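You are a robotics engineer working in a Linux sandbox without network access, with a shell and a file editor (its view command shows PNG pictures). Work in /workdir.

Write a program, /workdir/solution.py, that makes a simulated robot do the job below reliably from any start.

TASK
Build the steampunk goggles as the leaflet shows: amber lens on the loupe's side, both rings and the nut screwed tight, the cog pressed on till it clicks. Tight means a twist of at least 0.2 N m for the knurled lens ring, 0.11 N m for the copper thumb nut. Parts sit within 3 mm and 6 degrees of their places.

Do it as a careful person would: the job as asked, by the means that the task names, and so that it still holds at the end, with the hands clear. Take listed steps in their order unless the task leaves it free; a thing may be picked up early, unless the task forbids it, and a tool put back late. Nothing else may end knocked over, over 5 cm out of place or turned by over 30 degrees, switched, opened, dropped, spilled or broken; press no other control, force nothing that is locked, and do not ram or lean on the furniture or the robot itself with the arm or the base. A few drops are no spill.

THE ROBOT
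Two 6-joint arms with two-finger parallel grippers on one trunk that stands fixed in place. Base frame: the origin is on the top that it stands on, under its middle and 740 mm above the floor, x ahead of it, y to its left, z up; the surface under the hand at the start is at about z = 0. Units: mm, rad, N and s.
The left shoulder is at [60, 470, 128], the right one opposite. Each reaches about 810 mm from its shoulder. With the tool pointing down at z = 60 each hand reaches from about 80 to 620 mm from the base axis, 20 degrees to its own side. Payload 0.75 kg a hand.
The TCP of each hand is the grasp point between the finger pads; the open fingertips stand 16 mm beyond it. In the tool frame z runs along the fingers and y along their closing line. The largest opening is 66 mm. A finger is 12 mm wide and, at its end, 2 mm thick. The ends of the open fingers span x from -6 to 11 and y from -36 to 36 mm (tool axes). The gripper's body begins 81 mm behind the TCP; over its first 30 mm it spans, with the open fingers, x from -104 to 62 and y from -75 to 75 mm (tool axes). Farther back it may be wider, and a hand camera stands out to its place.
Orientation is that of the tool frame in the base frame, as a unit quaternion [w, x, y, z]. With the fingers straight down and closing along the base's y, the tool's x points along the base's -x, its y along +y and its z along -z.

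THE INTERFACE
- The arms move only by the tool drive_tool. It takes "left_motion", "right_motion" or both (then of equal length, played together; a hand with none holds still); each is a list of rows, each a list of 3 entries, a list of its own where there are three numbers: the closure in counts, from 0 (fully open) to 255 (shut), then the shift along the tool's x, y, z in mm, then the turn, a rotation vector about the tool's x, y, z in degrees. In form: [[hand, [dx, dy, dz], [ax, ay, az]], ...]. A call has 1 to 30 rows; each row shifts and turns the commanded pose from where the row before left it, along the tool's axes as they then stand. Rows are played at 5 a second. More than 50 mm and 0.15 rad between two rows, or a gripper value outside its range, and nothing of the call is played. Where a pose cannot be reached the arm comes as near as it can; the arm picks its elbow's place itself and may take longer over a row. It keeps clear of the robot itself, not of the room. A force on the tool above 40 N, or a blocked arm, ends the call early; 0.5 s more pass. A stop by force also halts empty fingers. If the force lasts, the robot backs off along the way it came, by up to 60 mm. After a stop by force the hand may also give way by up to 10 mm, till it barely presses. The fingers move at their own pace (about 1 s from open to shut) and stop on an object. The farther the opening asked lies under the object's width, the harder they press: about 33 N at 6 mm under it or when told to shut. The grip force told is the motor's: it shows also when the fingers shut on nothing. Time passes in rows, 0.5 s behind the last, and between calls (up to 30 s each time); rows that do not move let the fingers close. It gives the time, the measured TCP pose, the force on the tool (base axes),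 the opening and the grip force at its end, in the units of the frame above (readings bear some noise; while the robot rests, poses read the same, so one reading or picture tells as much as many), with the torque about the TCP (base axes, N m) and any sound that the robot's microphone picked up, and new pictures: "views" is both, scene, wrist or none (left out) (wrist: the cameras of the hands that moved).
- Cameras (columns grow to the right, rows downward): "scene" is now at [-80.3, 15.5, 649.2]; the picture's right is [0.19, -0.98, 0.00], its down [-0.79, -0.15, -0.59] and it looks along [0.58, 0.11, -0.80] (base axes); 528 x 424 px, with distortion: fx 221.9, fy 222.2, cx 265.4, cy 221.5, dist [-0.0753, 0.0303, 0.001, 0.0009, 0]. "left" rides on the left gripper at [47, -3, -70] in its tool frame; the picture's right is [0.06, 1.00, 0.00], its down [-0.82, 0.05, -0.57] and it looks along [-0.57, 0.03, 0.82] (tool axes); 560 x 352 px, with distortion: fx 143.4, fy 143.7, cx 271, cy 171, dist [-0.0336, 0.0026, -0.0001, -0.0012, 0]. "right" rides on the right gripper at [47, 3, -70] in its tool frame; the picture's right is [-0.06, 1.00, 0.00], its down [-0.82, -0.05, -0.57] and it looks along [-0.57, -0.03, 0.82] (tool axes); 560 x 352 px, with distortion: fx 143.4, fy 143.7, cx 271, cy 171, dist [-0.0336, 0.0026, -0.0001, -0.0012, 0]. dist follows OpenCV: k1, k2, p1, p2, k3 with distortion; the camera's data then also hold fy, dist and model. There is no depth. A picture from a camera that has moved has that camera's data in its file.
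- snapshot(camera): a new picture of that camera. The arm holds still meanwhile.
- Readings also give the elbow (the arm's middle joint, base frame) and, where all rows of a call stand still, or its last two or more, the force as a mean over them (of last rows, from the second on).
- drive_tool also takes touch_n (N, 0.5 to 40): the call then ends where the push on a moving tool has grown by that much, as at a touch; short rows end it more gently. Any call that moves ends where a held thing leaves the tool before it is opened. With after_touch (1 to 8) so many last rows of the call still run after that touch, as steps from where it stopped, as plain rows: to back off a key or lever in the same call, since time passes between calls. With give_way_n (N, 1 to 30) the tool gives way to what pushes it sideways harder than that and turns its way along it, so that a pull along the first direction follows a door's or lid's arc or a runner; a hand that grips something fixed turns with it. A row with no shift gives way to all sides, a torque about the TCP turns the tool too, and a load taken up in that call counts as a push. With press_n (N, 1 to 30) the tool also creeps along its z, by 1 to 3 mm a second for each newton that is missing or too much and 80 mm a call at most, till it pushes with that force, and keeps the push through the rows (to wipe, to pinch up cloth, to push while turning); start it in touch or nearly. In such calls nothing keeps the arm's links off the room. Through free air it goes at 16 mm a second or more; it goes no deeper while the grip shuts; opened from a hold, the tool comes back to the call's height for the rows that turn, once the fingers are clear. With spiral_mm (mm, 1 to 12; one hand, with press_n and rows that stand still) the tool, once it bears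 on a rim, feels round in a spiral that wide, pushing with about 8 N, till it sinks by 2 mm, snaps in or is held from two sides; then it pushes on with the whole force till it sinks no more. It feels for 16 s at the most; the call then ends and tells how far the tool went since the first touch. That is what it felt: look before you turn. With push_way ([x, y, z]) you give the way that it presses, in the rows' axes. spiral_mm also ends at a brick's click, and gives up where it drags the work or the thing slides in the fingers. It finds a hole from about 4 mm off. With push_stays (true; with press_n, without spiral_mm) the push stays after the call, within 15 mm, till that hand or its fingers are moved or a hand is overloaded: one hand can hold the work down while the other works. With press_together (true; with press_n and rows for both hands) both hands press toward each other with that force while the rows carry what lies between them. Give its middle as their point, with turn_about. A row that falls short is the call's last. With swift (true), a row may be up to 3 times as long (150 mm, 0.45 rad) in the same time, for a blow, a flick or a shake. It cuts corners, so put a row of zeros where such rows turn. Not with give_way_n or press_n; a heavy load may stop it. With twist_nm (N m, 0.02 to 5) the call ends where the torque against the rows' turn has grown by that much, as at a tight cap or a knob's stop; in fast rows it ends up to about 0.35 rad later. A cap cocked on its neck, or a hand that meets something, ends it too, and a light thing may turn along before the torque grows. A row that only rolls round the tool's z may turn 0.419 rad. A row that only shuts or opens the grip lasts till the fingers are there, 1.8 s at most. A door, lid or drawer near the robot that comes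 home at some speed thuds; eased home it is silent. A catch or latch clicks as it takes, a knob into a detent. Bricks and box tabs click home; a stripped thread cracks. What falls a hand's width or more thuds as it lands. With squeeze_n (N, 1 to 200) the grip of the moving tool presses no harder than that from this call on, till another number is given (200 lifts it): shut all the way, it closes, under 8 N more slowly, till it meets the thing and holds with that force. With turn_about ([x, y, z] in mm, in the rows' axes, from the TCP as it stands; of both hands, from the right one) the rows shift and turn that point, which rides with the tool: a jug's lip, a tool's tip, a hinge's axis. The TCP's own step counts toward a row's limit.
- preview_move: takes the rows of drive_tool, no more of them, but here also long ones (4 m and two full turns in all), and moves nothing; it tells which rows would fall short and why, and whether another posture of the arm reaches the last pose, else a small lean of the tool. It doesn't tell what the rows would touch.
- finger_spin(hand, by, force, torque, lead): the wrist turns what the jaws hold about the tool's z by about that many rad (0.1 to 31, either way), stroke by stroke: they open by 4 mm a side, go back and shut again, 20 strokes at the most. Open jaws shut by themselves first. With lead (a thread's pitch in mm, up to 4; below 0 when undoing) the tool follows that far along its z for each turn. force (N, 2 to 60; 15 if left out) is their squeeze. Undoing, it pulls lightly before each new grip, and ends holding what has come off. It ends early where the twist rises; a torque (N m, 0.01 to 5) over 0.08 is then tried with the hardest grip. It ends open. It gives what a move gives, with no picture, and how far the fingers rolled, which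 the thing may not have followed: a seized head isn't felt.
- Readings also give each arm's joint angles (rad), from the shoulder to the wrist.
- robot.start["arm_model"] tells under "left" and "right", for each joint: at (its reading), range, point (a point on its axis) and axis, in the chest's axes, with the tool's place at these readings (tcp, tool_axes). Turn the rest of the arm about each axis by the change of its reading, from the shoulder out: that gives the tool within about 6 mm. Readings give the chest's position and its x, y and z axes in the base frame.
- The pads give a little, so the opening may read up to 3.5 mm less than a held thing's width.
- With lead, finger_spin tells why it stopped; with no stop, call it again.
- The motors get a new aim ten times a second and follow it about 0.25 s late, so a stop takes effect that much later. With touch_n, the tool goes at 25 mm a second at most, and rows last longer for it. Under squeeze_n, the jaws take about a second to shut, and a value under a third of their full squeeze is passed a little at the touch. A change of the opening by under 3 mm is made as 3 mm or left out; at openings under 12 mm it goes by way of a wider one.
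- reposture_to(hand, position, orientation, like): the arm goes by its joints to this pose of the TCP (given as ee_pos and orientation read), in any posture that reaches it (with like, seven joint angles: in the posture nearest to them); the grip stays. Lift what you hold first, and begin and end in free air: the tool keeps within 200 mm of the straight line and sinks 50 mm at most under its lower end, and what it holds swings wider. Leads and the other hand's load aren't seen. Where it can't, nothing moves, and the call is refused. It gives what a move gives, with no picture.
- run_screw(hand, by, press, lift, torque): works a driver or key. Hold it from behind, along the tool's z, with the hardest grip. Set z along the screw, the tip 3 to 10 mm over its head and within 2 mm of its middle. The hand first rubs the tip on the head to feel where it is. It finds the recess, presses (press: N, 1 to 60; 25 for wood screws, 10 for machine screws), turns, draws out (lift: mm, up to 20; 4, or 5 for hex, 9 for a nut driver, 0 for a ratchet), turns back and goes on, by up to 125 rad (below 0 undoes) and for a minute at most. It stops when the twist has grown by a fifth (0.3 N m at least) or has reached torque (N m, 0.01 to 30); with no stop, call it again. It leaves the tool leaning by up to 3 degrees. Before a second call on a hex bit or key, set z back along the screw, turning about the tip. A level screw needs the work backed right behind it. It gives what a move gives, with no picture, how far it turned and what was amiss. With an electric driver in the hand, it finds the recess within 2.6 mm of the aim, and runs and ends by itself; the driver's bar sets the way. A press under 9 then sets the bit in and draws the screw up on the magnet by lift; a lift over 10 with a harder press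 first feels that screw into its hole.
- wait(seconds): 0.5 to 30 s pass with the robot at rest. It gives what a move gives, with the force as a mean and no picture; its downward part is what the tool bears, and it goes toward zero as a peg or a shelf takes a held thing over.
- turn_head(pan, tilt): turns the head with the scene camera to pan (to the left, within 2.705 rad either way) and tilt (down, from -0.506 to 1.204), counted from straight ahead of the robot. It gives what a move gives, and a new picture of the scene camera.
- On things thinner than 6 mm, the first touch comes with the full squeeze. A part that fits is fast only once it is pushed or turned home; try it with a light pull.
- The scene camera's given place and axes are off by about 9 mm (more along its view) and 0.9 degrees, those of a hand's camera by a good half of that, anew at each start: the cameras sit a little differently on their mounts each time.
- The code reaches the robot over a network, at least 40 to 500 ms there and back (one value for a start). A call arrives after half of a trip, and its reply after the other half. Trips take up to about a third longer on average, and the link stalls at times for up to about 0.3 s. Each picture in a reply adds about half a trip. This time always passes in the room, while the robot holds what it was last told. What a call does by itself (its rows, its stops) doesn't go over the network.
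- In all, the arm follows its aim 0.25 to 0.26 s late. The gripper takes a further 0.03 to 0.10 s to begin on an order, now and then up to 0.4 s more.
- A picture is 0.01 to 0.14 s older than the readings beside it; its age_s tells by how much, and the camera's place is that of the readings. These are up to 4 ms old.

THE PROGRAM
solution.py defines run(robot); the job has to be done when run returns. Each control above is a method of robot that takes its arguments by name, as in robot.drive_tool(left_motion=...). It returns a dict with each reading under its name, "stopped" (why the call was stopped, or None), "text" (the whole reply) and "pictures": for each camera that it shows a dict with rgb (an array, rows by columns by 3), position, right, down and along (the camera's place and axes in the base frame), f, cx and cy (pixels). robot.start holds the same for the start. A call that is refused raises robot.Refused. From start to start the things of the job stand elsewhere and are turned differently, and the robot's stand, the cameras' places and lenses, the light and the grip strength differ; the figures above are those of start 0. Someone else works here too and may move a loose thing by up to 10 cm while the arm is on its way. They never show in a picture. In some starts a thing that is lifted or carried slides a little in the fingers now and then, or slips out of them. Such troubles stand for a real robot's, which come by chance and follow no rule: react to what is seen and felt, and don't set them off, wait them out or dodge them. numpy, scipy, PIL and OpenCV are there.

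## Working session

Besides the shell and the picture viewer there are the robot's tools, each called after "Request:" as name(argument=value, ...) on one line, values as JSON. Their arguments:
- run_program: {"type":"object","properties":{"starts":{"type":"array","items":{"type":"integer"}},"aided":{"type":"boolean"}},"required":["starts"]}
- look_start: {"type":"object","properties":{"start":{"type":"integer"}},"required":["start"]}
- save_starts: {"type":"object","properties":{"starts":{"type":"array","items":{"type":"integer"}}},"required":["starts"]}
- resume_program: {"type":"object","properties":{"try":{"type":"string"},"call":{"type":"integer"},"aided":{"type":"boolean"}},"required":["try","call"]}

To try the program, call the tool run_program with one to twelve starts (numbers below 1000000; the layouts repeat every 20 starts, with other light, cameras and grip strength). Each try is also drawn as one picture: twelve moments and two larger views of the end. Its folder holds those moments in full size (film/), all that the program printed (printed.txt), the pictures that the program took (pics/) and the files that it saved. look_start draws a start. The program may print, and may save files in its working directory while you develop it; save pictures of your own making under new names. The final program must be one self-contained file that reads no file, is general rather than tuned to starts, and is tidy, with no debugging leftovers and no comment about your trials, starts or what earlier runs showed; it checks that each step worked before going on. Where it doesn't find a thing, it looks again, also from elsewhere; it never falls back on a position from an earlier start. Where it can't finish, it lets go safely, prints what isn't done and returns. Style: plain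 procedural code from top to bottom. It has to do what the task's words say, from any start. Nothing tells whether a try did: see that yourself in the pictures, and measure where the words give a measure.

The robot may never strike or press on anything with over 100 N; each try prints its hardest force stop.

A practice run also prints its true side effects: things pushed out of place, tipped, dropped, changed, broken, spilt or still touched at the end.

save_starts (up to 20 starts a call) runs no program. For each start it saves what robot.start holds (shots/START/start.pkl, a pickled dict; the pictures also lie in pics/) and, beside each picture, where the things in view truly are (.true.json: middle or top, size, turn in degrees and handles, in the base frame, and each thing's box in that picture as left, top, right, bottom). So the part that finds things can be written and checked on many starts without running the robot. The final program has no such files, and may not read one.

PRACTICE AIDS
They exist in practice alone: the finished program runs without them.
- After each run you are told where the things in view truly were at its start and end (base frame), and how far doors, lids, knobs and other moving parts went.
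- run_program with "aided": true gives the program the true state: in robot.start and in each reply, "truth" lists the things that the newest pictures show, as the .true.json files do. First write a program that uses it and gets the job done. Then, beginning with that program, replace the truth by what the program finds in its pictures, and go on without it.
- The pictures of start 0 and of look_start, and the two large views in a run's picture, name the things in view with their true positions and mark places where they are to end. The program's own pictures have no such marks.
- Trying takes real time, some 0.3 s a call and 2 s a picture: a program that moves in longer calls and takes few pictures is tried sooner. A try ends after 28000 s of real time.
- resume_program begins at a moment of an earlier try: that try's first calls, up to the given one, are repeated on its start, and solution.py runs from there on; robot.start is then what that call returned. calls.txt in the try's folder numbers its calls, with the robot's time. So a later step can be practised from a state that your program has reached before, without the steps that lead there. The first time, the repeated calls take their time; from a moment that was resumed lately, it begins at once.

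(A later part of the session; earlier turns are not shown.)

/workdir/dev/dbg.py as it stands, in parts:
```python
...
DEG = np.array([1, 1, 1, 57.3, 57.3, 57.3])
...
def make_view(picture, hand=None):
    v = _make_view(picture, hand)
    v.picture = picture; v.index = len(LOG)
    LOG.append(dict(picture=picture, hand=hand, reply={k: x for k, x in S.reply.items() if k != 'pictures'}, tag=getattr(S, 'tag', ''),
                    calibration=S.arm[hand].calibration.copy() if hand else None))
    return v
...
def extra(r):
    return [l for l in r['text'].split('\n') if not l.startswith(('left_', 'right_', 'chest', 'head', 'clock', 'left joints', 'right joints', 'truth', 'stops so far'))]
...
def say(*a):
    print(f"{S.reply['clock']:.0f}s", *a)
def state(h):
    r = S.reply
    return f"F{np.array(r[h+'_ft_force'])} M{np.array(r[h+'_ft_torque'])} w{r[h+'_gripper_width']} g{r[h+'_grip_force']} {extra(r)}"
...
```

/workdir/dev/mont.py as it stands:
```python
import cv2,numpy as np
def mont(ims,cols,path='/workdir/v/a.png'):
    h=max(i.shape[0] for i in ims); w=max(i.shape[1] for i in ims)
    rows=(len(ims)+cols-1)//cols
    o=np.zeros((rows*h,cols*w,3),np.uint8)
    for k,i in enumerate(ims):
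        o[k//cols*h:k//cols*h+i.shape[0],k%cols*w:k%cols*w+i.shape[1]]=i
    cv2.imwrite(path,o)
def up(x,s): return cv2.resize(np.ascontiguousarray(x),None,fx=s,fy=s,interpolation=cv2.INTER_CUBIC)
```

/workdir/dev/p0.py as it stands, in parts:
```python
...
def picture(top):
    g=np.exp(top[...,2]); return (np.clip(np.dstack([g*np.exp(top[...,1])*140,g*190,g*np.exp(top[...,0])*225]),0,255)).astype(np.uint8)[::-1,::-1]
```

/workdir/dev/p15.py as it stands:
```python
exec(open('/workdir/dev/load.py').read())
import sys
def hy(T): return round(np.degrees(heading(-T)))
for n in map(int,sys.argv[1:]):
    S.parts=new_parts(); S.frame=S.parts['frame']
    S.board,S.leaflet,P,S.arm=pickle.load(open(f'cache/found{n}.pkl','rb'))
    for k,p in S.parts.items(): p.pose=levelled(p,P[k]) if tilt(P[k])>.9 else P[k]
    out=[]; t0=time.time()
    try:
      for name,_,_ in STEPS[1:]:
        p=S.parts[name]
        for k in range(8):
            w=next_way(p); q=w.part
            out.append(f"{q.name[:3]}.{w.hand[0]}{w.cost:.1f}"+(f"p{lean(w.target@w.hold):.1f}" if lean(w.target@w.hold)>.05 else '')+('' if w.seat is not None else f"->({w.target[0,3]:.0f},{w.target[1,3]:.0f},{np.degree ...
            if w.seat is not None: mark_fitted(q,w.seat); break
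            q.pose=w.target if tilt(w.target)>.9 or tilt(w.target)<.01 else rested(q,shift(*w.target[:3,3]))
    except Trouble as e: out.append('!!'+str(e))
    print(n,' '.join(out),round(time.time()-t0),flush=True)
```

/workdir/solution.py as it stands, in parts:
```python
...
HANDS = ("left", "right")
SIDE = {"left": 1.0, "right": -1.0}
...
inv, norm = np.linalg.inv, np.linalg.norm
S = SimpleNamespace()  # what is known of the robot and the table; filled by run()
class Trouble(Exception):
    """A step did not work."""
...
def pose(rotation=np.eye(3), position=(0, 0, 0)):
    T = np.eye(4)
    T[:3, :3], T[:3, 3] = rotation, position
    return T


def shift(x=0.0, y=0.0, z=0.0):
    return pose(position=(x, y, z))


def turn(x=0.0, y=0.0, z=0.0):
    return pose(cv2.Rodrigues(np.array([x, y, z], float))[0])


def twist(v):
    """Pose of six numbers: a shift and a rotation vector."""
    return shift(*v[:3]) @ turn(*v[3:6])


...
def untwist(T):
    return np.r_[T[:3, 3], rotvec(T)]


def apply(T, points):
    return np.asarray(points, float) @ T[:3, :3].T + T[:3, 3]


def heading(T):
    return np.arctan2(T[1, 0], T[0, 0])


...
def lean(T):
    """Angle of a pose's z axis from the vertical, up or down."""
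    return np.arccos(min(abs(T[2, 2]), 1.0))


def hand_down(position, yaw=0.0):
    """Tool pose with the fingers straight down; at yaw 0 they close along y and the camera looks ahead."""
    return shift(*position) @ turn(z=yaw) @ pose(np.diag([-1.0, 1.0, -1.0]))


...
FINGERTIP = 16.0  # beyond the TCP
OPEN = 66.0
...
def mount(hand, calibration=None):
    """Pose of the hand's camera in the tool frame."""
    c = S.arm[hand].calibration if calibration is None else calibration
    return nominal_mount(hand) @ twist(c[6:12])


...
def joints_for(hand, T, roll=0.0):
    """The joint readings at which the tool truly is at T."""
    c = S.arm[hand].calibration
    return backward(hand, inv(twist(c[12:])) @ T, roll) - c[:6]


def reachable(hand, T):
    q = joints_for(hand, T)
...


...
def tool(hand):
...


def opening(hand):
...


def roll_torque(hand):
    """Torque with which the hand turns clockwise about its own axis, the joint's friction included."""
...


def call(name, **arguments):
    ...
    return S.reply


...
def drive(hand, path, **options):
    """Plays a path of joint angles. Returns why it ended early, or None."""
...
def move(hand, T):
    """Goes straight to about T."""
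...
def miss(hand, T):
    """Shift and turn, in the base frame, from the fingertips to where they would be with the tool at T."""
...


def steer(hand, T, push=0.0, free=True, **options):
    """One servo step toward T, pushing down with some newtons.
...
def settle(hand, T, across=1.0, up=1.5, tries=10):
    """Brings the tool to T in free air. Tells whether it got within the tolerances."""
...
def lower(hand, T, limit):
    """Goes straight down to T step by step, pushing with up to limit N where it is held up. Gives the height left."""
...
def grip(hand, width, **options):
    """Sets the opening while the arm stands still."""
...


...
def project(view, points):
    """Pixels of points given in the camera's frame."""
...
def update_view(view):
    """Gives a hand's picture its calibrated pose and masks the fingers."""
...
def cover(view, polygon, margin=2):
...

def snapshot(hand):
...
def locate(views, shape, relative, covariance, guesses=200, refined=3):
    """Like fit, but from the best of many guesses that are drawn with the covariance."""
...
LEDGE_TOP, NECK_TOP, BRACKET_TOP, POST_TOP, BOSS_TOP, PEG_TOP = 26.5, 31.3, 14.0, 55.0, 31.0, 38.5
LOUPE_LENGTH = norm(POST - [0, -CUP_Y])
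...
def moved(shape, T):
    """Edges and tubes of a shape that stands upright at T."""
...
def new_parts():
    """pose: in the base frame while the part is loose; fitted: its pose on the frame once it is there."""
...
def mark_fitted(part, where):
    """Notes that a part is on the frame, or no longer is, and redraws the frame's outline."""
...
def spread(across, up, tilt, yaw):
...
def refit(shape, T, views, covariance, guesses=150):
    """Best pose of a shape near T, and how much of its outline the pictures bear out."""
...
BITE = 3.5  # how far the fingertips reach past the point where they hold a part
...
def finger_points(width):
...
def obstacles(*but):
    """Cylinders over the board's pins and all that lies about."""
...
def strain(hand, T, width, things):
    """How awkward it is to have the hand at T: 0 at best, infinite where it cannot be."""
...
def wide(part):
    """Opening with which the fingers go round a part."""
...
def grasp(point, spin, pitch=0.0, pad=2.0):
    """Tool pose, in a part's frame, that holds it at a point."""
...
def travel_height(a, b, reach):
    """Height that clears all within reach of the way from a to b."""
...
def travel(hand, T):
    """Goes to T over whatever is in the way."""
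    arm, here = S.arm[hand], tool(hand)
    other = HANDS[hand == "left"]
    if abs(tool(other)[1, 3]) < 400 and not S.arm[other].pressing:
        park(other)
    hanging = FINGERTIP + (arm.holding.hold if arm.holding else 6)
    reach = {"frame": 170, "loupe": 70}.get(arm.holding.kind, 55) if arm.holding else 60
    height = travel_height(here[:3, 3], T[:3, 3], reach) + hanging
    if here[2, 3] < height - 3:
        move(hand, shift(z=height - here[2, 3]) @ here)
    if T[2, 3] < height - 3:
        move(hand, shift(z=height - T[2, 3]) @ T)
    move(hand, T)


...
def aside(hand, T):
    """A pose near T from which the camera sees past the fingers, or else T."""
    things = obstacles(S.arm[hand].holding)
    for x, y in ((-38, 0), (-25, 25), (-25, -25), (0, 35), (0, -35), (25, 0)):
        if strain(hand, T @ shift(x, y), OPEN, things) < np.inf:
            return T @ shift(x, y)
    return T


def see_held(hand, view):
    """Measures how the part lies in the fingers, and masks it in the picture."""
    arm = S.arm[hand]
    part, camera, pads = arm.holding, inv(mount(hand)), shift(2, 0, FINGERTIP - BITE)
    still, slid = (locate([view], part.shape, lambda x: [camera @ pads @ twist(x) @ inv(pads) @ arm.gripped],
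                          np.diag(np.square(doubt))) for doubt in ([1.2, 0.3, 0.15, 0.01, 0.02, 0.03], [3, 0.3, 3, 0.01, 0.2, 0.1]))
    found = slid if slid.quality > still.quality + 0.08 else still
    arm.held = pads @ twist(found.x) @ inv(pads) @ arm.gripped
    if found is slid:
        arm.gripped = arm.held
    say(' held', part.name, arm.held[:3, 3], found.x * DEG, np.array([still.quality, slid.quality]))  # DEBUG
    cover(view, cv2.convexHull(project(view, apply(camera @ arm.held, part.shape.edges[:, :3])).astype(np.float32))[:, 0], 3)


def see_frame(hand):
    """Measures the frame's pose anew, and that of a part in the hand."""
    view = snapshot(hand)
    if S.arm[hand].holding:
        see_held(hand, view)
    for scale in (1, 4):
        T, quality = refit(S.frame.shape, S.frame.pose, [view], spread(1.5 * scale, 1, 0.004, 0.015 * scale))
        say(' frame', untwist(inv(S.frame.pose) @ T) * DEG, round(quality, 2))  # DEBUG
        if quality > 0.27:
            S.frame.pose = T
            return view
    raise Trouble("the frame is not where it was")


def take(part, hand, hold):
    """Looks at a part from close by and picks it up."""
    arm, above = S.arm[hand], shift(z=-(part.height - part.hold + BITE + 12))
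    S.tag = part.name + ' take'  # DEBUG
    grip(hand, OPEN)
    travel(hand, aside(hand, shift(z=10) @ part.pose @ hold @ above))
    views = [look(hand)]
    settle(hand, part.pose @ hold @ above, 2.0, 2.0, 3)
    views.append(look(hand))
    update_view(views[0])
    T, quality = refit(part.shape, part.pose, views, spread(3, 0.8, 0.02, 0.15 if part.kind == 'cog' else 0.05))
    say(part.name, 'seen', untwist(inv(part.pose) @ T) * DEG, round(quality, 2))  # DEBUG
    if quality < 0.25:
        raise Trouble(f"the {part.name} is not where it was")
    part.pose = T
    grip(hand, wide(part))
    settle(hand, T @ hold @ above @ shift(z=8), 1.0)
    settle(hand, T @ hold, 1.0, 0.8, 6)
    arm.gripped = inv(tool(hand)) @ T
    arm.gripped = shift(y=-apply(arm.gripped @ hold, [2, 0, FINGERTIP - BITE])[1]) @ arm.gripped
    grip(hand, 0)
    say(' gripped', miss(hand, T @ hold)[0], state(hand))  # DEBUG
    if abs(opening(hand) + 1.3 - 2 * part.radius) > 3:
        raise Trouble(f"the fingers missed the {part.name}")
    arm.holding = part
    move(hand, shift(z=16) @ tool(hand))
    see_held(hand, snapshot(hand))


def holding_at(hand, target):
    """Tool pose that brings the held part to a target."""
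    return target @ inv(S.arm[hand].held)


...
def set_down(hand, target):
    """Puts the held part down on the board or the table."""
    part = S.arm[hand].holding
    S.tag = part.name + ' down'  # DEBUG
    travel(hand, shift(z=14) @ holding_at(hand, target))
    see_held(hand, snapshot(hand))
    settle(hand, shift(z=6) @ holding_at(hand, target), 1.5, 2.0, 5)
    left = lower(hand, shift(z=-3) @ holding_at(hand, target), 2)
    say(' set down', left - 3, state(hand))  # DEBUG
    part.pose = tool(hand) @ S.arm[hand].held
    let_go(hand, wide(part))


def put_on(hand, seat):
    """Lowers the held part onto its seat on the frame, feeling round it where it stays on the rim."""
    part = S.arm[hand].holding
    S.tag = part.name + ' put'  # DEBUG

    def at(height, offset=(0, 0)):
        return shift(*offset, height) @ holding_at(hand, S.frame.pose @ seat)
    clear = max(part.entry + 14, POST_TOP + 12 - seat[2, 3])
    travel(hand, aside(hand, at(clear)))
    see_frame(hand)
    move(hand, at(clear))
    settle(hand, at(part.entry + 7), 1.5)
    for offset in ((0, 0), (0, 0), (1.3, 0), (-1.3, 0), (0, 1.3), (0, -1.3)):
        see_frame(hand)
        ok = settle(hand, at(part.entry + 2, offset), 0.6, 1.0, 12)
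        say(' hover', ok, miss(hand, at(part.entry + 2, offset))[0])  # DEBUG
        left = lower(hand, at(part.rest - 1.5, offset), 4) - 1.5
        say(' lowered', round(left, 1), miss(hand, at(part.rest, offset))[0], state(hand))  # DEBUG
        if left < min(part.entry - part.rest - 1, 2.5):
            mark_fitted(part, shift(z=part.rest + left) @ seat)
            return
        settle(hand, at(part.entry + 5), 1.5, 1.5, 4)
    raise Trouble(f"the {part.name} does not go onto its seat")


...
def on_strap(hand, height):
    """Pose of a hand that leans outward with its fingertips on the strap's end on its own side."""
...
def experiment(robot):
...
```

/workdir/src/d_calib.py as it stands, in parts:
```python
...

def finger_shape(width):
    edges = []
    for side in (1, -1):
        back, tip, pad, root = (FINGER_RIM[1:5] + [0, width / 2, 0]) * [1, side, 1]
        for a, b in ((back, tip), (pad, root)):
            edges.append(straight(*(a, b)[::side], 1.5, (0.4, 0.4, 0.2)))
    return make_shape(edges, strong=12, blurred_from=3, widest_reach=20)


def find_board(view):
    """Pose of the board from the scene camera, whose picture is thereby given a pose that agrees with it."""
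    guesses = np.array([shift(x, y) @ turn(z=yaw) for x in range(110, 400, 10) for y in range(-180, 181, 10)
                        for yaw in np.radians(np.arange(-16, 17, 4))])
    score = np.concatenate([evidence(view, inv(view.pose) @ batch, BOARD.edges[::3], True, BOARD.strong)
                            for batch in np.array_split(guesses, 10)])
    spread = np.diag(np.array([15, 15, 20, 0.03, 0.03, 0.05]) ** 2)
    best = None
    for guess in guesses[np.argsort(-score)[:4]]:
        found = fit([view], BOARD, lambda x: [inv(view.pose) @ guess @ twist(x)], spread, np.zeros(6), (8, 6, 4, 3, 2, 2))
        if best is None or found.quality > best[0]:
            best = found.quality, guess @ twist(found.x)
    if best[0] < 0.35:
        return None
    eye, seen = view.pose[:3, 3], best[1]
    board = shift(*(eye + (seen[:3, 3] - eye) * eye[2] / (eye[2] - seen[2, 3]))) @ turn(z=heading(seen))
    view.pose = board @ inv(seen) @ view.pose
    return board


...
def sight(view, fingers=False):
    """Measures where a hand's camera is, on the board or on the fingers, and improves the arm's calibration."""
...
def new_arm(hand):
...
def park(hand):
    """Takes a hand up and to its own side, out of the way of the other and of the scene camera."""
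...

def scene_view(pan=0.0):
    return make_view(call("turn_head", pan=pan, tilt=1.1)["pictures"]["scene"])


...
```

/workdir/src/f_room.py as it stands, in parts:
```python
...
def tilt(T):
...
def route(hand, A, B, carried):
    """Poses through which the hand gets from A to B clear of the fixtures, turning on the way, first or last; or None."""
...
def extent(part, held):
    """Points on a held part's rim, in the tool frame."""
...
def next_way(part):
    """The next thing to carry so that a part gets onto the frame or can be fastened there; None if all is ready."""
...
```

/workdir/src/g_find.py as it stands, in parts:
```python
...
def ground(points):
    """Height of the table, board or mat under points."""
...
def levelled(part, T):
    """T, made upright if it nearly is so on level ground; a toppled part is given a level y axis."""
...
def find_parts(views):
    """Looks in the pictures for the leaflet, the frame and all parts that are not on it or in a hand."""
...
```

```bash
cd /workdir; cat > src/h_handle.py <<'E'


# ---------------------------------------------------------------- taking and placing

def travel(hand, T):
    """Goes to T over whatever is in the way."""
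    arm, here, other = S.arm[hand], tool(hand), HANDS[hand == "left"]
    if abs(tool(other)[1, 3]) < 400 and not S.arm[other].pressing:
        park(other)
    carried = extent(arm.holding, arm.held) if arm.holding else np.zeros((0, 3))
    points = np.vstack([carried, finger_points(opening(hand))])
    offsets = np.vstack([points @ here[:3, :3].T, points @ T[:3, :3].T])
    height = travel_height(here[:3, 3], T[:3, 3], norm(offsets[:, :2], axis=1).max() + 10) - offsets[:, 2].min() + 2
    start, end = (shift(z=max(height - P[2, 3], 0)) @ P for P in (here, T))
    if here[2, 3] < height - 3:
        move(hand, start)
    for through in route(hand, start, end, carried) or [end]:
        move(hand, through)
    if T[2, 3] < height - 3:
        move(hand, T)


def look(hand):
    """A picture from where the empty hand is, which also keeps the arm's calibration fresh."""
    view = snapshot(hand)
    sight(view)
    return view


def aside(hand, T):
    """A pose near T from which the camera sees past the fingers, or else T."""
    things = obstacles(S.arm[hand].holding)
    for x, y in ((-38, 0), (-25, 25), (-25, -25), (0, 35), (0, -35), (25, 0)):
        if strain(hand, T @ shift(x, y), opening(hand), things) < np.inf:
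            return T @ shift(x, y)
    return T


def check_held(hand):
    part = S.arm[hand].holding
    if opening(hand) < 2 * part.radius - 5:
        raise Trouble(f"the {part.name} has slipped out of the fingers")


def see_held(hand, view):
    """Measures how the part lies in the fingers, and masks it in the picture."""
    check_held(hand)
    arm = S.arm[hand]
    part, camera, pads = arm.holding, inv(mount(hand)), shift(2, 0, FINGERTIP - BITE)
    still, slid = (locate([view], part.shape, lambda x: [camera @ pads @ twist(x) @ inv(pads) @ arm.gripped],
                          np.diag(np.square(doubt)))
                   for doubt in ([1.2, 0.3, 0.15, 0.01, 0.02, 0.03], [3, 0.3, 3, 0.01, 0.2, 0.1]))
    found = slid if slid.quality > still.quality + 0.08 else still
    arm.held = pads @ twist(found.x) @ inv(pads) @ arm.gripped
    if found is slid:
        arm.gripped = arm.held
    say(' held', part.name, arm.held[:3, 3], found.x * DEG, np.array([still.quality, slid.quality]))  # DEBUG
    pixels = project(view, apply(camera @ arm.held, part.shape.edges[:, :3]))
    cover(view, cv2.convexHull(pixels.clip(-2000, 2000).astype(np.float32))[:, 0], 3)


def see_frame(hand):
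    """Measures the frame's pose anew, and that of a part in the hand."""
    view = snapshot(hand)
    if S.arm[hand].holding:
        see_held(hand, view)
    expected = shift(*S.frame.pose[:2, 3], ground(S.frame.pose[:3, 3])) @ turn(z=heading(S.frame.pose))
    best, least = None, 0.22
    for scale in (0.6, 2, 5):
        T, quality = refit(S.frame.shape, expected, [view], spread(1.2 * scale, 0.8, 0.005, 0.014 * scale))
        say(' frame', scale, untwist(inv(expected) @ T) * DEG, round(quality, 2))  # DEBUG
        if quality > least:
            best, least = T, quality + 0.06
        if quality > 0.48:
            break
    if best is None:
        raise Trouble("the frame is not where it was")
    S.frame.pose = best
    return view


def take(way):
    """Looks at a part from close by and picks it up."""
    part, hand, hold, arm = way.part, way.hand, way.hold, S.arm[way.hand]
    S.tag = part.name + ' take'  # DEBUG
    above = hold @ shift(z=-(part.height - part.hold + BITE + 12))
    grip(hand, wide(part))
    travel(hand, aside(hand, shift(z=10) @ part.pose @ above))
    views = [look(hand)]
    settle(hand, part.pose @ above, 2.0, 2.0, 3)
    views.append(look(hand))
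    update_view(views[0])
    doubt = spread(3, 0.8, 0.02, 0.05) if tilt(part.pose) < 0.03 else spread(2.5, 2, 0.07, 0.05)
    T, quality = refit(part.shape, part.pose, views, doubt, 300, 4)
    say(part.name, 'seen', untwist(inv(part.pose) @ T) * DEG, round(quality, 2))  # DEBUG
    if quality < (0.24 if part is S.frame else 0.3):
        raise Trouble(f"the {part.name} is not where it was")
    part.pose = levelled(part, T) if tilt(T) > TOPPLED else T
    settle(hand, part.pose @ above @ shift(z=8), 1.0)
    settle(hand, part.pose @ hold, 1.0, 0.8, 6)
    if norm(miss(hand, part.pose @ hold)[0]) > 3.5:
        raise Trouble(f"the fingers do not get round the {part.name}")
    gripped = inv(tool(hand)) @ part.pose
    arm.held = arm.gripped = shift(y=-apply(gripped @ hold, [2, 0, FINGERTIP - BITE])[1]) @ gripped
    grip(hand, 0)
    say(' gripped', miss(hand, part.pose @ hold)[0], state(hand))  # DEBUG
    if not -3 < opening(hand) + 1.3 - 2 * part.radius < (6 if part is S.frame else 3):
        raise Trouble(f"the fingers missed the {part.name}")
    arm.holding = part
    move(hand, shift(z=16) @ tool(hand))
    see_held(hand, snapshot(hand))


def holding_at(hand, target):
    """Tool pose that brings the held part to a target."""
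    return target @ inv(S.arm[hand].held)


def loosen(hand, width):
    """Takes the load off the hand and opens its fingers."""
    steer(hand, tool(hand), free=False)
    S.arm[hand].holding = None
    grip(hand, min(width, OPEN))


def let_go(hand, width):
    loosen(hand, width)
    T = tool(hand)
    settle(hand, T @ shift(z=-10), 2.0, 3.0, 2)
    move(hand, shift(z=14) @ T @ shift(z=-14))


def set_down(hand, target):
    """Puts the held part down on the board or the table."""
    part = S.arm[hand].holding
    S.tag = part.name + ' down'  # DEBUG
    travel(hand, shift(z=14) @ holding_at(hand, target))
    see_held(hand, snapshot(hand))
    settle(hand, shift(z=5) @ holding_at(hand, target), 1.5, 2.0, 5)
    left = lower(hand, shift(z=-3) @ holding_at(hand, target), 2)  # DEBUGVAR
    say(' set down', round(left - 3, 1), state(hand))  # DEBUG
    check_held(hand)
    part.pose = levelled(part, tool(hand) @ S.arm[hand].held)
    let_go(hand, wide(part))
    if part is S.frame:
        see_frame(hand)


def put_on(hand, seat):
    """Lowers the held part onto its seat on the frame, feeling round it where it stays on the rim."""
    part = S.arm[hand].holding
    S.tag = part.name + ' put'  # DEBUG

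    def at(height, offset=(0, 0)):
        return shift(*offset, height) @ holding_at(hand, S.frame.pose @ seat)
    clear = max(part.entry + 14, POST_TOP + 12 - seat[2, 3])
    travel(hand, aside(hand, at(clear)))
    see_frame(hand)
    move(hand, at(clear))
    settle(hand, at(part.entry + 7), 1.5)
    for offset in ((0, 0), (0, 0), (1.3, 0), (-1.3, 0), (0, 1.3), (0, -1.3)):
        see_frame(hand)
        settle(hand, at(part.entry + 2, offset), 0.6, 1.0, 12)
        say(' hover', miss(hand, at(part.entry + 2, offset))[0])  # DEBUG
        left = lower(hand, at(part.rest - 1.5, offset), 4) - 1.5
        say(' lowered', round(left, 1), miss(hand, at(part.rest, offset))[0], state(hand))  # DEBUG
        check_held(hand)
        if left < min(part.entry - part.rest - 1, 2.5):
            return
        settle(hand, at(part.entry + 5), 1.5, 1.5, 4)
    raise Trouble(f"the {part.name} does not go onto its seat")


def press(hand):
    """Pushes the cog onto its peg, harder and harder, till it clicks."""
    T, out = tool(hand), []  # DEBUGVAR
    for push in range(7, 30, 3):
        clicked = "snap" in S.heard or "click" in S.heard
        if steer(hand, shift(z=tool(hand)[2, 3] - T[2, 3]) @ T, push, free=False) or clicked:
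            break
        out.append(f"{push}:{S.reply[hand + '_ft_force'][2]}/{tool(hand)[2, 3] - T[2, 3]:.1f}" + ''.join(extra(S.reply)))  # DEBUG
    say(' press', *out)  # DEBUG
    if "snap" not in S.heard and "click" not in S.heard:
        raise Trouble("the cog does not click onto its peg")


def check_seated(hand, part):
    """Makes sure in a picture that a part has stayed where it was put on the frame."""
    view, expected = see_frame(hand), part.fitted
    T, quality = refit(part.shape, S.frame.pose @ expected, [view], spread(1.5, 1, 0.04, 0.04))
    off = untwist(inv(S.frame.pose @ expected) @ T)
    say(' seated', part.name, off * DEG, round(quality, 2))  # DEBUG
    if quality < 0.15 or norm(off[:2]) > 4:
        mark_fitted(part, None)
        raise Trouble(f"the {part.name} has not stayed on its seat")


def carry(way):
    """Takes a part and brings it to its seat, or to a place on the way there."""
    part, hand = way.part, way.hand
    say('PLAN', part.name, hand, round(way.cost, 1), 'seat' if way.seat is not None else way.target[:3, 3], round(lean(way.target @ way.hold), 2))  # DEBUG
    take(way)
    if way.seat is None:
        set_down(hand, way.target)
        return
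    S.heard = ""
    put_on(hand, way.seat)
    if part.kind == "cog":
        press(hand)
    mark_fitted(part, shift(z=0 if part.kind == "cog" else part.rest) @ way.seat)
    part.twists, part.turned = [], 0.0
    let_go(hand, 2 * part.radius + 8)
    check_seated(hand, part)


# ---------------------------------------------------------------- screwing

# Turn that runs freely for sure; step then, step after it, step once the twist rises (rad); growth of the twist that
# is tight at once, and that is tight when it lasts (N m).
THREADS = {"ring": (6.0, 0.8, 0.25, 0.08, 0.4, 0.3), "nut": (30.0, 1.3, 0.5, 0.1, 0.3, 0.14)}


def hold_frame(hand):
    S.tag = 'hold'  # DEBUG
    grip(hand, 0)
    travel(hand, on_strap(S.frame.pose, hand, 30))
    settle(hand, on_strap(S.frame.pose, hand, 8), 1.5)
    S.arm[hand].pressing = True
    left = lower(hand, on_strap(S.frame.pose, hand, -5), 10)
    say('hold', round(left, 1), state(hand))  # DEBUG
    if left > 14:
        raise Trouble("something is in the way of holding the frame down")


def release_frame(hand):
    S.arm[hand].pressing = False
    steer(hand, tool(hand), free=False)
    move(hand, shift(z=40) @ tool(hand))
    park(hand)


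def round_part(part, height, spin):
    """Tool pose round a part on the frame, at a height over the hold."""
    return S.frame.pose @ shift(*part.fitted[:3, 3]) @ grasp([0, 0, part.hold + height], spin, pad=0)


def stroke(hand, part, spin, last):
    """Grips a ring or the nut and turns it clockwise till the last spin or till it is tight. Gives the spin reached."""
    free_run, long, short, careful, tight, lasting = THREADS[part.kind]
    settle(hand, round_part(part, 0, spin), 0.8, 0.8, 6)
    grip(hand, 0)
    say(' regrip', miss(hand, round_part(part, 0, spin))[0], state(hand))  # DEBUG
    if abs(opening(hand) + 1.3 - 2 * part.radius) > 3:
        raise Trouble(f"the fingers missed the {part.name}")
    grown, out = np.zeros(4), []  # DEBUGVAR
    while spin > last + 0.05 and not part.fast:
        step = min(careful if grown[-1] > 0.07 else long if part.turned + long <= free_run + 0.5 else short, spin - last)
        spin, part.turned = spin - step, part.turned + step
        T = round_part(part, 0, spin)
        early = steer(hand, shift(z=tool(hand)[2, 3] - T[2, 3]) @ T, 3, free=False)
        if early:
            raise Trouble(f"the {hand} hand was held up on the {part.name}: {early}")
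        part.twists.append(roll_torque(hand))
        if len(part.twists) > 4:
            grown = np.array(part.twists[-4:]) - np.percentile(part.twists, 40)
        part.fast = grown[-1] > tight or (grown.min() > 0.09 and grown.mean() > lasting)
        out.append(f"{part.turned:.1f}:{part.twists[-1]:.2f}" + ''.join(extra(S.reply)))  # DEBUG
    say(' stroke', ' '.join(out), miss(hand, round_part(part, 0, spin))[0])  # DEBUG
    sunk = part.rest if part.fast else min(part.turned * part.pitch / (2 * np.pi), part.rest)
    mark_fitted(part, shift(z=part.rest - sunk) @ part.seat)
    return spin


def screw(hand, part):
    """Turns a ring or the nut, stroke by stroke, till it is tight."""
    S.tag = part.name + ' screw'  # DEBUG
    middle, things = -SIDE[hand] * joints_for(hand, round_part(part, 0, 0))[5], obstacles()
    first = min(middle + np.arange(2.75, 1.5, -0.2),
                key=lambda spin: strain(hand, round_part(part, 0, spin), wide(part), things) - spin)
    grip(hand, wide(part))
    travel(hand, round_part(part, part.height + 6, first))
    for count in range(12):
        see_frame(hand)
        if part.kind == "ring" or count == 0:
            settle(hand, round_part(part, part.height, first), 1.0, 2.0)
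        stroke(hand, part, first, middle - 2.75)
        if part.kind == "ring" or part.fast:
            let_go(hand, 2 * part.radius + 5)
        else:
            loosen(hand, wide(part))
        if part.fast:
            return
        grip(hand, wide(part))
        drive(hand, [np.r_[S.arm[hand].aim[:5], joints_for(hand, round_part(part, 0, first))[5]]])
    raise Trouble(f"the {part.name} does not get tight")


def at_glass(height, swing, spin):
    """Tool pose round the loupe's glass, with the loupe swung by an angle from its place."""
    return S.frame.pose @ S.parts["loupe"].seat @ turn(z=swing) @ grasp([LOUPE_LENGTH, 0, 6 + height], spin, pad=2.5)


def see_loupe(hand, spin):
    """How far the loupe is swung from its place."""
    loupe = S.parts["loupe"]
    grip(hand, 50)
    travel(hand, at_glass(22, 0, spin))
    view = see_frame(hand)
    T, quality = refit(loupe.shape, S.frame.pose @ loupe.seat, [view], spread(0.5, 0.8, 0.01, 0.15), 400)
    swing = np.arctan2(*apply(inv(S.frame.pose @ loupe.seat) @ T, [LOUPE_LENGTH, 0, 0])[1::-1])
    say(' loupe', round(np.degrees(swing), 1), untwist(inv(S.frame.pose @ loupe.seat) @ T) * DEG, round(quality, 2))  # DEBUG
    if quality < 0.25:
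        raise Trouble("the loupe is not seen over the amber lens")
    mark_fitted(loupe, loupe.seat @ turn(z=swing))
    return swing


def centre_loupe(hand):
    """Swings the loupe's glass over the amber lens if it is not there. Tells whether it had to be moved."""
    S.tag = 'loupe centre'  # DEBUG
    spin = min((0, np.pi), key=lambda way: strain(hand, at_glass(0, 0, way), 46, obstacles()))
    for count in range(4):
        swing = see_loupe(hand, spin)
        if abs(swing) < 0.04:
            return count > 0
        grip(hand, 44)
        settle(hand, at_glass(10, swing, spin), 1.0, 2.0)
        settle(hand, at_glass(0, swing, spin), 0.8, 0.8, 6)
        grip(hand, 0)
        aim = 0.0
        for _ in range(8):
            steer(hand, at_glass(0, aim, spin), free=False)
            left = np.arctan2(*apply(inv(S.frame.pose @ S.parts["loupe"].seat) @ tool(hand), [2.5, 0, FINGERTIP])[1::-1])
            say('  swing', round(np.degrees(aim), 1), round(np.degrees(left), 1), state(hand))  # DEBUG
            if abs(left) < 0.012:
                break
            aim -= np.clip(0.7 * left, -0.03, 0.03)
        let_go(hand, 44)
    raise Trouble("the loupe does not stay over the amber lens")


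def fasten(part):
    """Screws a ring or the nut tight while the other hand holds the frame down."""
    hand, helper = HANDS if part.seat[1, 3] > 0 else HANDS[::-1]
    hold_frame(helper)
    screw(hand, part)
    for _ in range(3):
        if part.kind == "nut" and centre_loupe(hand):
            part.fast = False
            screw(hand, part)
        else:
            break
    release_frame(helper)
    check_seated(hand, part)
E
cat > src/z_run.py <<'E'


# ---------------------------------------------------------------- the job

JOB = (("fit", "amber lens"), ("fit", "green lens"), ("fit", "first ring"), ("fit", "second ring"), ("screw", "second ring"),
       ("screw", "first ring"), ("fit", "spacer"), ("fit", "loupe"), ("fit", "nut"), ("screw", "nut"), ("fit", "cog"))


def undone():
    return [(action, S.parts[name]) for action, name in JOB
            if S.parts[name].fitted is None or (action == "screw" and not S.parts[name].fast)]


def search():
    """Looks over the whole table with all cameras, each time from somewhat other places."""
    S.tag = ''  # DEBUG
    views = [scene_view()]
    for hand in HANDS:
        grip(hand, OPEN)
        views += survey(hand, SURVEY_SHIFTS[S.surveys % len(SURVEY_SHIFTS)])
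        park(hand)
    S.surveys += 1
    find_parts(views)
    say('FOUND', {p.name[:3]: p.pose if p.pose is None else (*p.pose[:3, 3].round().astype(int).tolist(), int(np.degrees(tilt(p.pose)))) for p in S.parts.values() if p.fitted is None})  # DEBUG


def clear_hands():
    """Puts back what a hand still holds and takes both hands out of the way."""
    for hand in HANDS:
        arm = S.arm[hand]
        if arm.holding and opening(hand) > 2 * arm.holding.radius - 5:
            set_down(hand, arm.holding.pose)
        elif arm.pressing:
            release_frame(hand)
        elif tool(hand)[2, 3] < 110:
            let_go(hand, opening(hand) + 8)
        arm.holding = None
    for hand in HANDS:
        park(hand)


def work():
    """Does the next thing toward the first step that is not done."""
    action, part = undone()[0]
    for needed in (S.frame, part):
        if needed.pose is None:
            raise Trouble(f"the {needed.name} is not found")
    way = next_way(part)
    if way:
        carry(way)
    else:
        fasten(part)


def run(robot):
    S.parts = new_parts()
    S.frame = S.parts["frame"]
    begin(robot)
    troubles, sure = 0, False
    for _ in range(50):
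        if not undone() or troubles > 10:
            break
        try:
            if not sure:
                clear_hands()
                search()
                sure = True
            work()
        except (Trouble, robot.Refused) as trouble:
            print(f"Looking again: {trouble}.")
            say('TROUBLE', trouble)  # DEBUG
            troubles, sure = troubles + 1, False
    clear_hands()
    print("Not done: " + ", ".join(f"{action} the {part.name}" for action, part in undone()) if undone()
          else "The goggles are built.")
E
python3 - <<'E'
p='/workdir/src/d_calib.py'; s=open(p).read()
i=s.index('def scene_view')
s=s[:i]+'''def scene_view():
    """A picture of the scene camera; the first one also finds the board, on which all else is measured."""
    for pan in (0.0, 0.2, -0.2):
        view = make_view(call("turn_head", pan=pan, tilt=1.1)["pictures"]["scene"])
        board = find_board(view, S.board)
        if board is not None:
            S.board = board
            return view
    raise Trouble("the board is not found")


def survey(hand, offset):
    """Pictures of the hand's half of the table from varied postures; they also calibrate the arm."""
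    side, views = SIDE[hand], []
    for ahead, outward, height, yaw, pitch, roll in STATIONS + np.r_[offset, 0, 0, 0]:
        position = [max(S.board[0, 3], 190) + ahead, side * outward, height]
        leaning = turn(y=-np.radians(pitch)) @ turn(x=side * np.radians(roll))
        T = shift(*position) @ leaning @ hand_down([0, 0, 0], -side * np.radians(yaw))
        if not reachable(hand, T):
            continue
        move(hand, T)
        views.append(snapshot(hand))
        if len(views) <= 4 and not S.surveys:
            sight(views[-1], fingers=True)
        sight(views[-1])
    for view in views:
        if not any(s.q is view.q for s in S.arm[hand].sightings):
            sight(view)
    for view in views:
        update_view(view)
    return views


def begin(robot):
    S.robot, S.reply, S.random = robot, robot.start, np.random.default_rng(0)
    S.board, S.wood, S.heard, S.surveys = None, {}, "", 0
    S.arm = {hand: new_arm(hand) for hand in HANDS}
'''
s=s.replace('''def find_board(view):
    """Pose of the board from the scene camera, whose picture is thereby given a pose that agrees with it."""''','''def find_board(view, known):
    """Pose of the board, if not yet known, from the scene camera, whose picture is given a pose that agrees with it."""''')
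s=s.replace("    view.pose = board @ inv(seen)","    board = board if known is None else known\n    view.pose = board @ inv(seen)")
s=s.replace('''

def finger_shape''','''# Where a hand looks from: ahead of the board's middle, outward, up; yaw toward the middle, pitch, roll outward (degrees).
STATIONS = np.array([(40, 110, 150, 0, 0, 0), (70, 130, 150, 0, 25, 0), (70, 300, 150, 25, 25, 0), (80, 390, 140, 0, 8, 0),
                     (0, 300, 150, 0, -10, 0), (20, 270, 150, 80, 0, -10), (30, 130, 140, 80, 10, 12),
                     (20, 60, 135, 0, -14, -10), (40, 70, 130, -60, 0, -12), (40, 20, 120, 20, 8, -8)])
SURVEY_SHIFTS = ((0, 0, 0), (-15, 35, 0), (10, -25, 15), (-30, 60, -5))


def finger_shape''',1)
open(p,'w').write(s)
E
cat > dev/build.sh <<'E'
#!/bin/bash
# usage: build.sh dev | final | experiment.py
cd /workdir
if [ "$1" = final ]; then
  cat src/[a-z]_*.py | grep -v '# DEBUG$' | sed -e 's/left = \(lower(.*\)  # DEBUGVAR/\1/' -e 's/\(\w*\), out = \(.*\), \[\]  # DEBUGVAR/\1 = \2/' > solution.py
elif [ "$1" = dev ]; then (cat src/[a-z]_*.py; echo "experiment = run"; cat dev/dbg.py) > solution.py
else (cat src/[a-z]_*.py; echo "job = run"; cat dev/dbg.py $1) > solution.py; fi
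python3 -m py_compile solution.py
E
sed -i 's/\[a-y\]_/[a-z]_/' dev/load.py
(python3 dev/p15.py $(seq 100 109) > /tmp/a.txt 2>&1 &  python3 dev/p15.py $(seq 110 119) >/tmp/b.txt 2>&1; wait); cat /tmp/a.txt /tmp/b.txt; python3 -c "
import pickle; d=pickle.load(open('/workdir/shots/0/start.pkl','rb')); print([j['range'] for j in d['arm_model']['left']['joints']] if 'joints' in d['arm_model']['left'] else d['arm_model']['left'])"
```

```text
100 fra.l4.1->(241,44,0,t0.0) amb.l2.9p0.4 gre.r2.3 fir.l0.2 sec.l1.0p0.2 spa.r2.7->(281,-71,-45,t1.6) spa.r4.1p0.9->(412,-322,135,t0.2) spa.r0.1 lou.r2.5p0.2 nut.r0.0 cog.r0.6 5
101 fra.r4.1->(293,12,0,t0.0) amb.l1.1 gre.l1.1 fir.l1.4p0.2 sec.l0.5 spa.r1.7p0.2 lou.r0.7 nut.r3.7p0.8->(292,-280,180,t0.2) nut.r0.0 cog.r0.7 3
102 amb.l1.0 gre.r1.2 fir.l0.2 sec.l0.1 spa.r0.1 lou.r0.8 nut.r0.1 cog.r1.0 1
103 fra.l4.2->(293,28,0,t0.0) amb.l1.0 gre.l1.9 fir.l0.3 sec.l0.5 spa.r0.1 lou.r1.7p0.2 nut.r0.1 cog.r1.1 2
104 fra.r4.0->(293,-4,-14,t0.0) amb.l1.1 gre.l1.2 fir.l0.3 sec.l0.1 spa.r0.1 lou.r2.4p0.4 nut.r0.1 cog.r0.5 2
105 amb.l1.0 gre.l0.9 fir.l0.2 sec.l2.2p0.4 spa.r1.4p0.2 lou.r0.6 nut.r0.0 cog.l1.4p0.2 1
106 fra.r4.1->(293,28,0,t0.0) amb.l1.0 gre.l0.9 fir.l0.9 sec.l0.7 spa.r0.1 lou.r0.9 nut.r0.1 cog.r1.2 2
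107 fra.r4.8->(254,-20,0,t0.0) amb.l3.1p0.4 gre.l0.9 fir.l0.9 cog.r0.3->(410,-320,0,t0.0) sec.l0.5 spa.l1.5p0.2 lou.r0.6 nut.r0.1 cog.r0.5 2
108 fra.l4.5->(267,28,0,t0.0) amb.l1.7 gre.r1.8 fir.l1.2p0.2 sec.l0.1 spa.r0.1 !!no hand can take the loupe where it lies 2
109 gre.l0.1->(410,320,0,t0.0) fra.r4.7->(228,-20,0,t0.0) amb.l2.7p0.2 gre.l0.9 fir.l0.2 sec.l2.6p0.4 spa.r0.1 lou.r0.6 nut.r0.0 cog.r1.5p0.2 1
110 fra.l4.0->(293,28,-14,t0.0) amb.l1.0 gre.r2.8p0.2 fir.l0.9 sec.l1.1p0.2 spa.r0.2 lou.r0.5 nut.r0.1 cog.r0.9 2
111 fra.r4.4->(293,-4,-14,t0.0) amb.l1.1 gre.l1.0 fir.l0.2 sec.l0.6 spa.r0.1 lou.r0.3 nut.r0.9 cog.r0.5 2
112 fra.l4.6->(215,44,0,t0.0) amb.l2.3p0.2 gre.l1.2 fir.l1.4p0.2 sec.l0.6 spa.r0.1 lou.r1.2 nut.r0.0 cog.r2.0p0.2 1
113 gre.l0.2->(410,320,90,t0.0) fra.r5.1->(228,44,0,t0.0) amb.l1.0 gre.l0.9 fir.l0.6 !!no hand can take the second ring where it lies 1
114 fra.r4.2->(293,12,0,t0.0) amb.l1.2 gre.r1.9 fir.l0.4 sec.l1.5p0.2 spa.l1.7p0.2 lou.r0.6 nut.r0.1 cog.r0.6 2
115 fra.l4.3->(241,12,0,t0.0) amb.l1.0 gre.l0.9 fir.l1.8p0.2 sec.l0.5 spa.r0.1 lou.r3.0p0.4 nut.r0.0 cog.r0.7 1
116 fra.r4.5->(254,-4,0,t0.0) amb.l1.0 gre.l2.0 fir.l0.2 sec.l0.1 spa.r0.3 lou.r0.6 nut.r5.3p0.8->(381,-321,135,t0.2) nut.r0.1 cog.r2.4p0.4->(350,-320,0,t0.0) cog.r0.6 3
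117 fra.r5.2->(215,-4,0,t0.0) amb.l1.0 gre.l1.0 fir.l0.7 sec.l0.1 spa.r0.1 lou.r0.6 nut.r0.0 cog.r0.5 2
118 fra.r4.4->(280,-4,0,t0.0) amb.l1.1 gre.l1.8 fir.l0.8 sec.l0.1 spa.r0.1 lou.r0.7 nut.r0.2 cog.r0.7 2
119 fra.l4.5->(254,12,0,t0.0) amb.l1.1 gre.l1.8 fir.l0.6 sec.l2.8p0.4 spa.r0.1 !!no hand can take the loupe where it lies 2
{'at': [0.41713, -0.09634, 0.0, 1.51023, -0.00087, 1.74707, 0.41469], 'range': [[-3.05433, 3.05433], [-1.81514, 1.22173], [0.0, 0.0], [0.03491, 3.10669], [-3.05433, 3.05433], [-1.8326, 2.19911], [-3.05433, 3.05433]], 'point': [[60.0, 470.0, -48.0], [60.0, 470.0, 0.0], [60.0, 470.0, 0.0], [87.8, 457.7, 304.4], [268.4, 377.6, 335.6], [358.7, 337.6, 351.3], [356.9, 338.5, 246.5]], 'axis': [[0.0, 0.0, -1.0], [0.4051, 0.9143, 0.0], [0.0, 0.0, 0.0], [0.4051, 0.9143, 0.0], [-0.903, 0.4002, -0.1563], [0.405, 0.9143, 0.0008], [0.0173, -0.0086, 0.9998]], 'slides': [False, False, False, False, False, False, False], 'tcp': [355.3, 339.3, 151.6], 'tool_axes': [[-0.9999, 0.0014, 0.0166], [0.0015, 1.0, 0.0086], [-0.0165, 0.0086, -0.9998]]}
```

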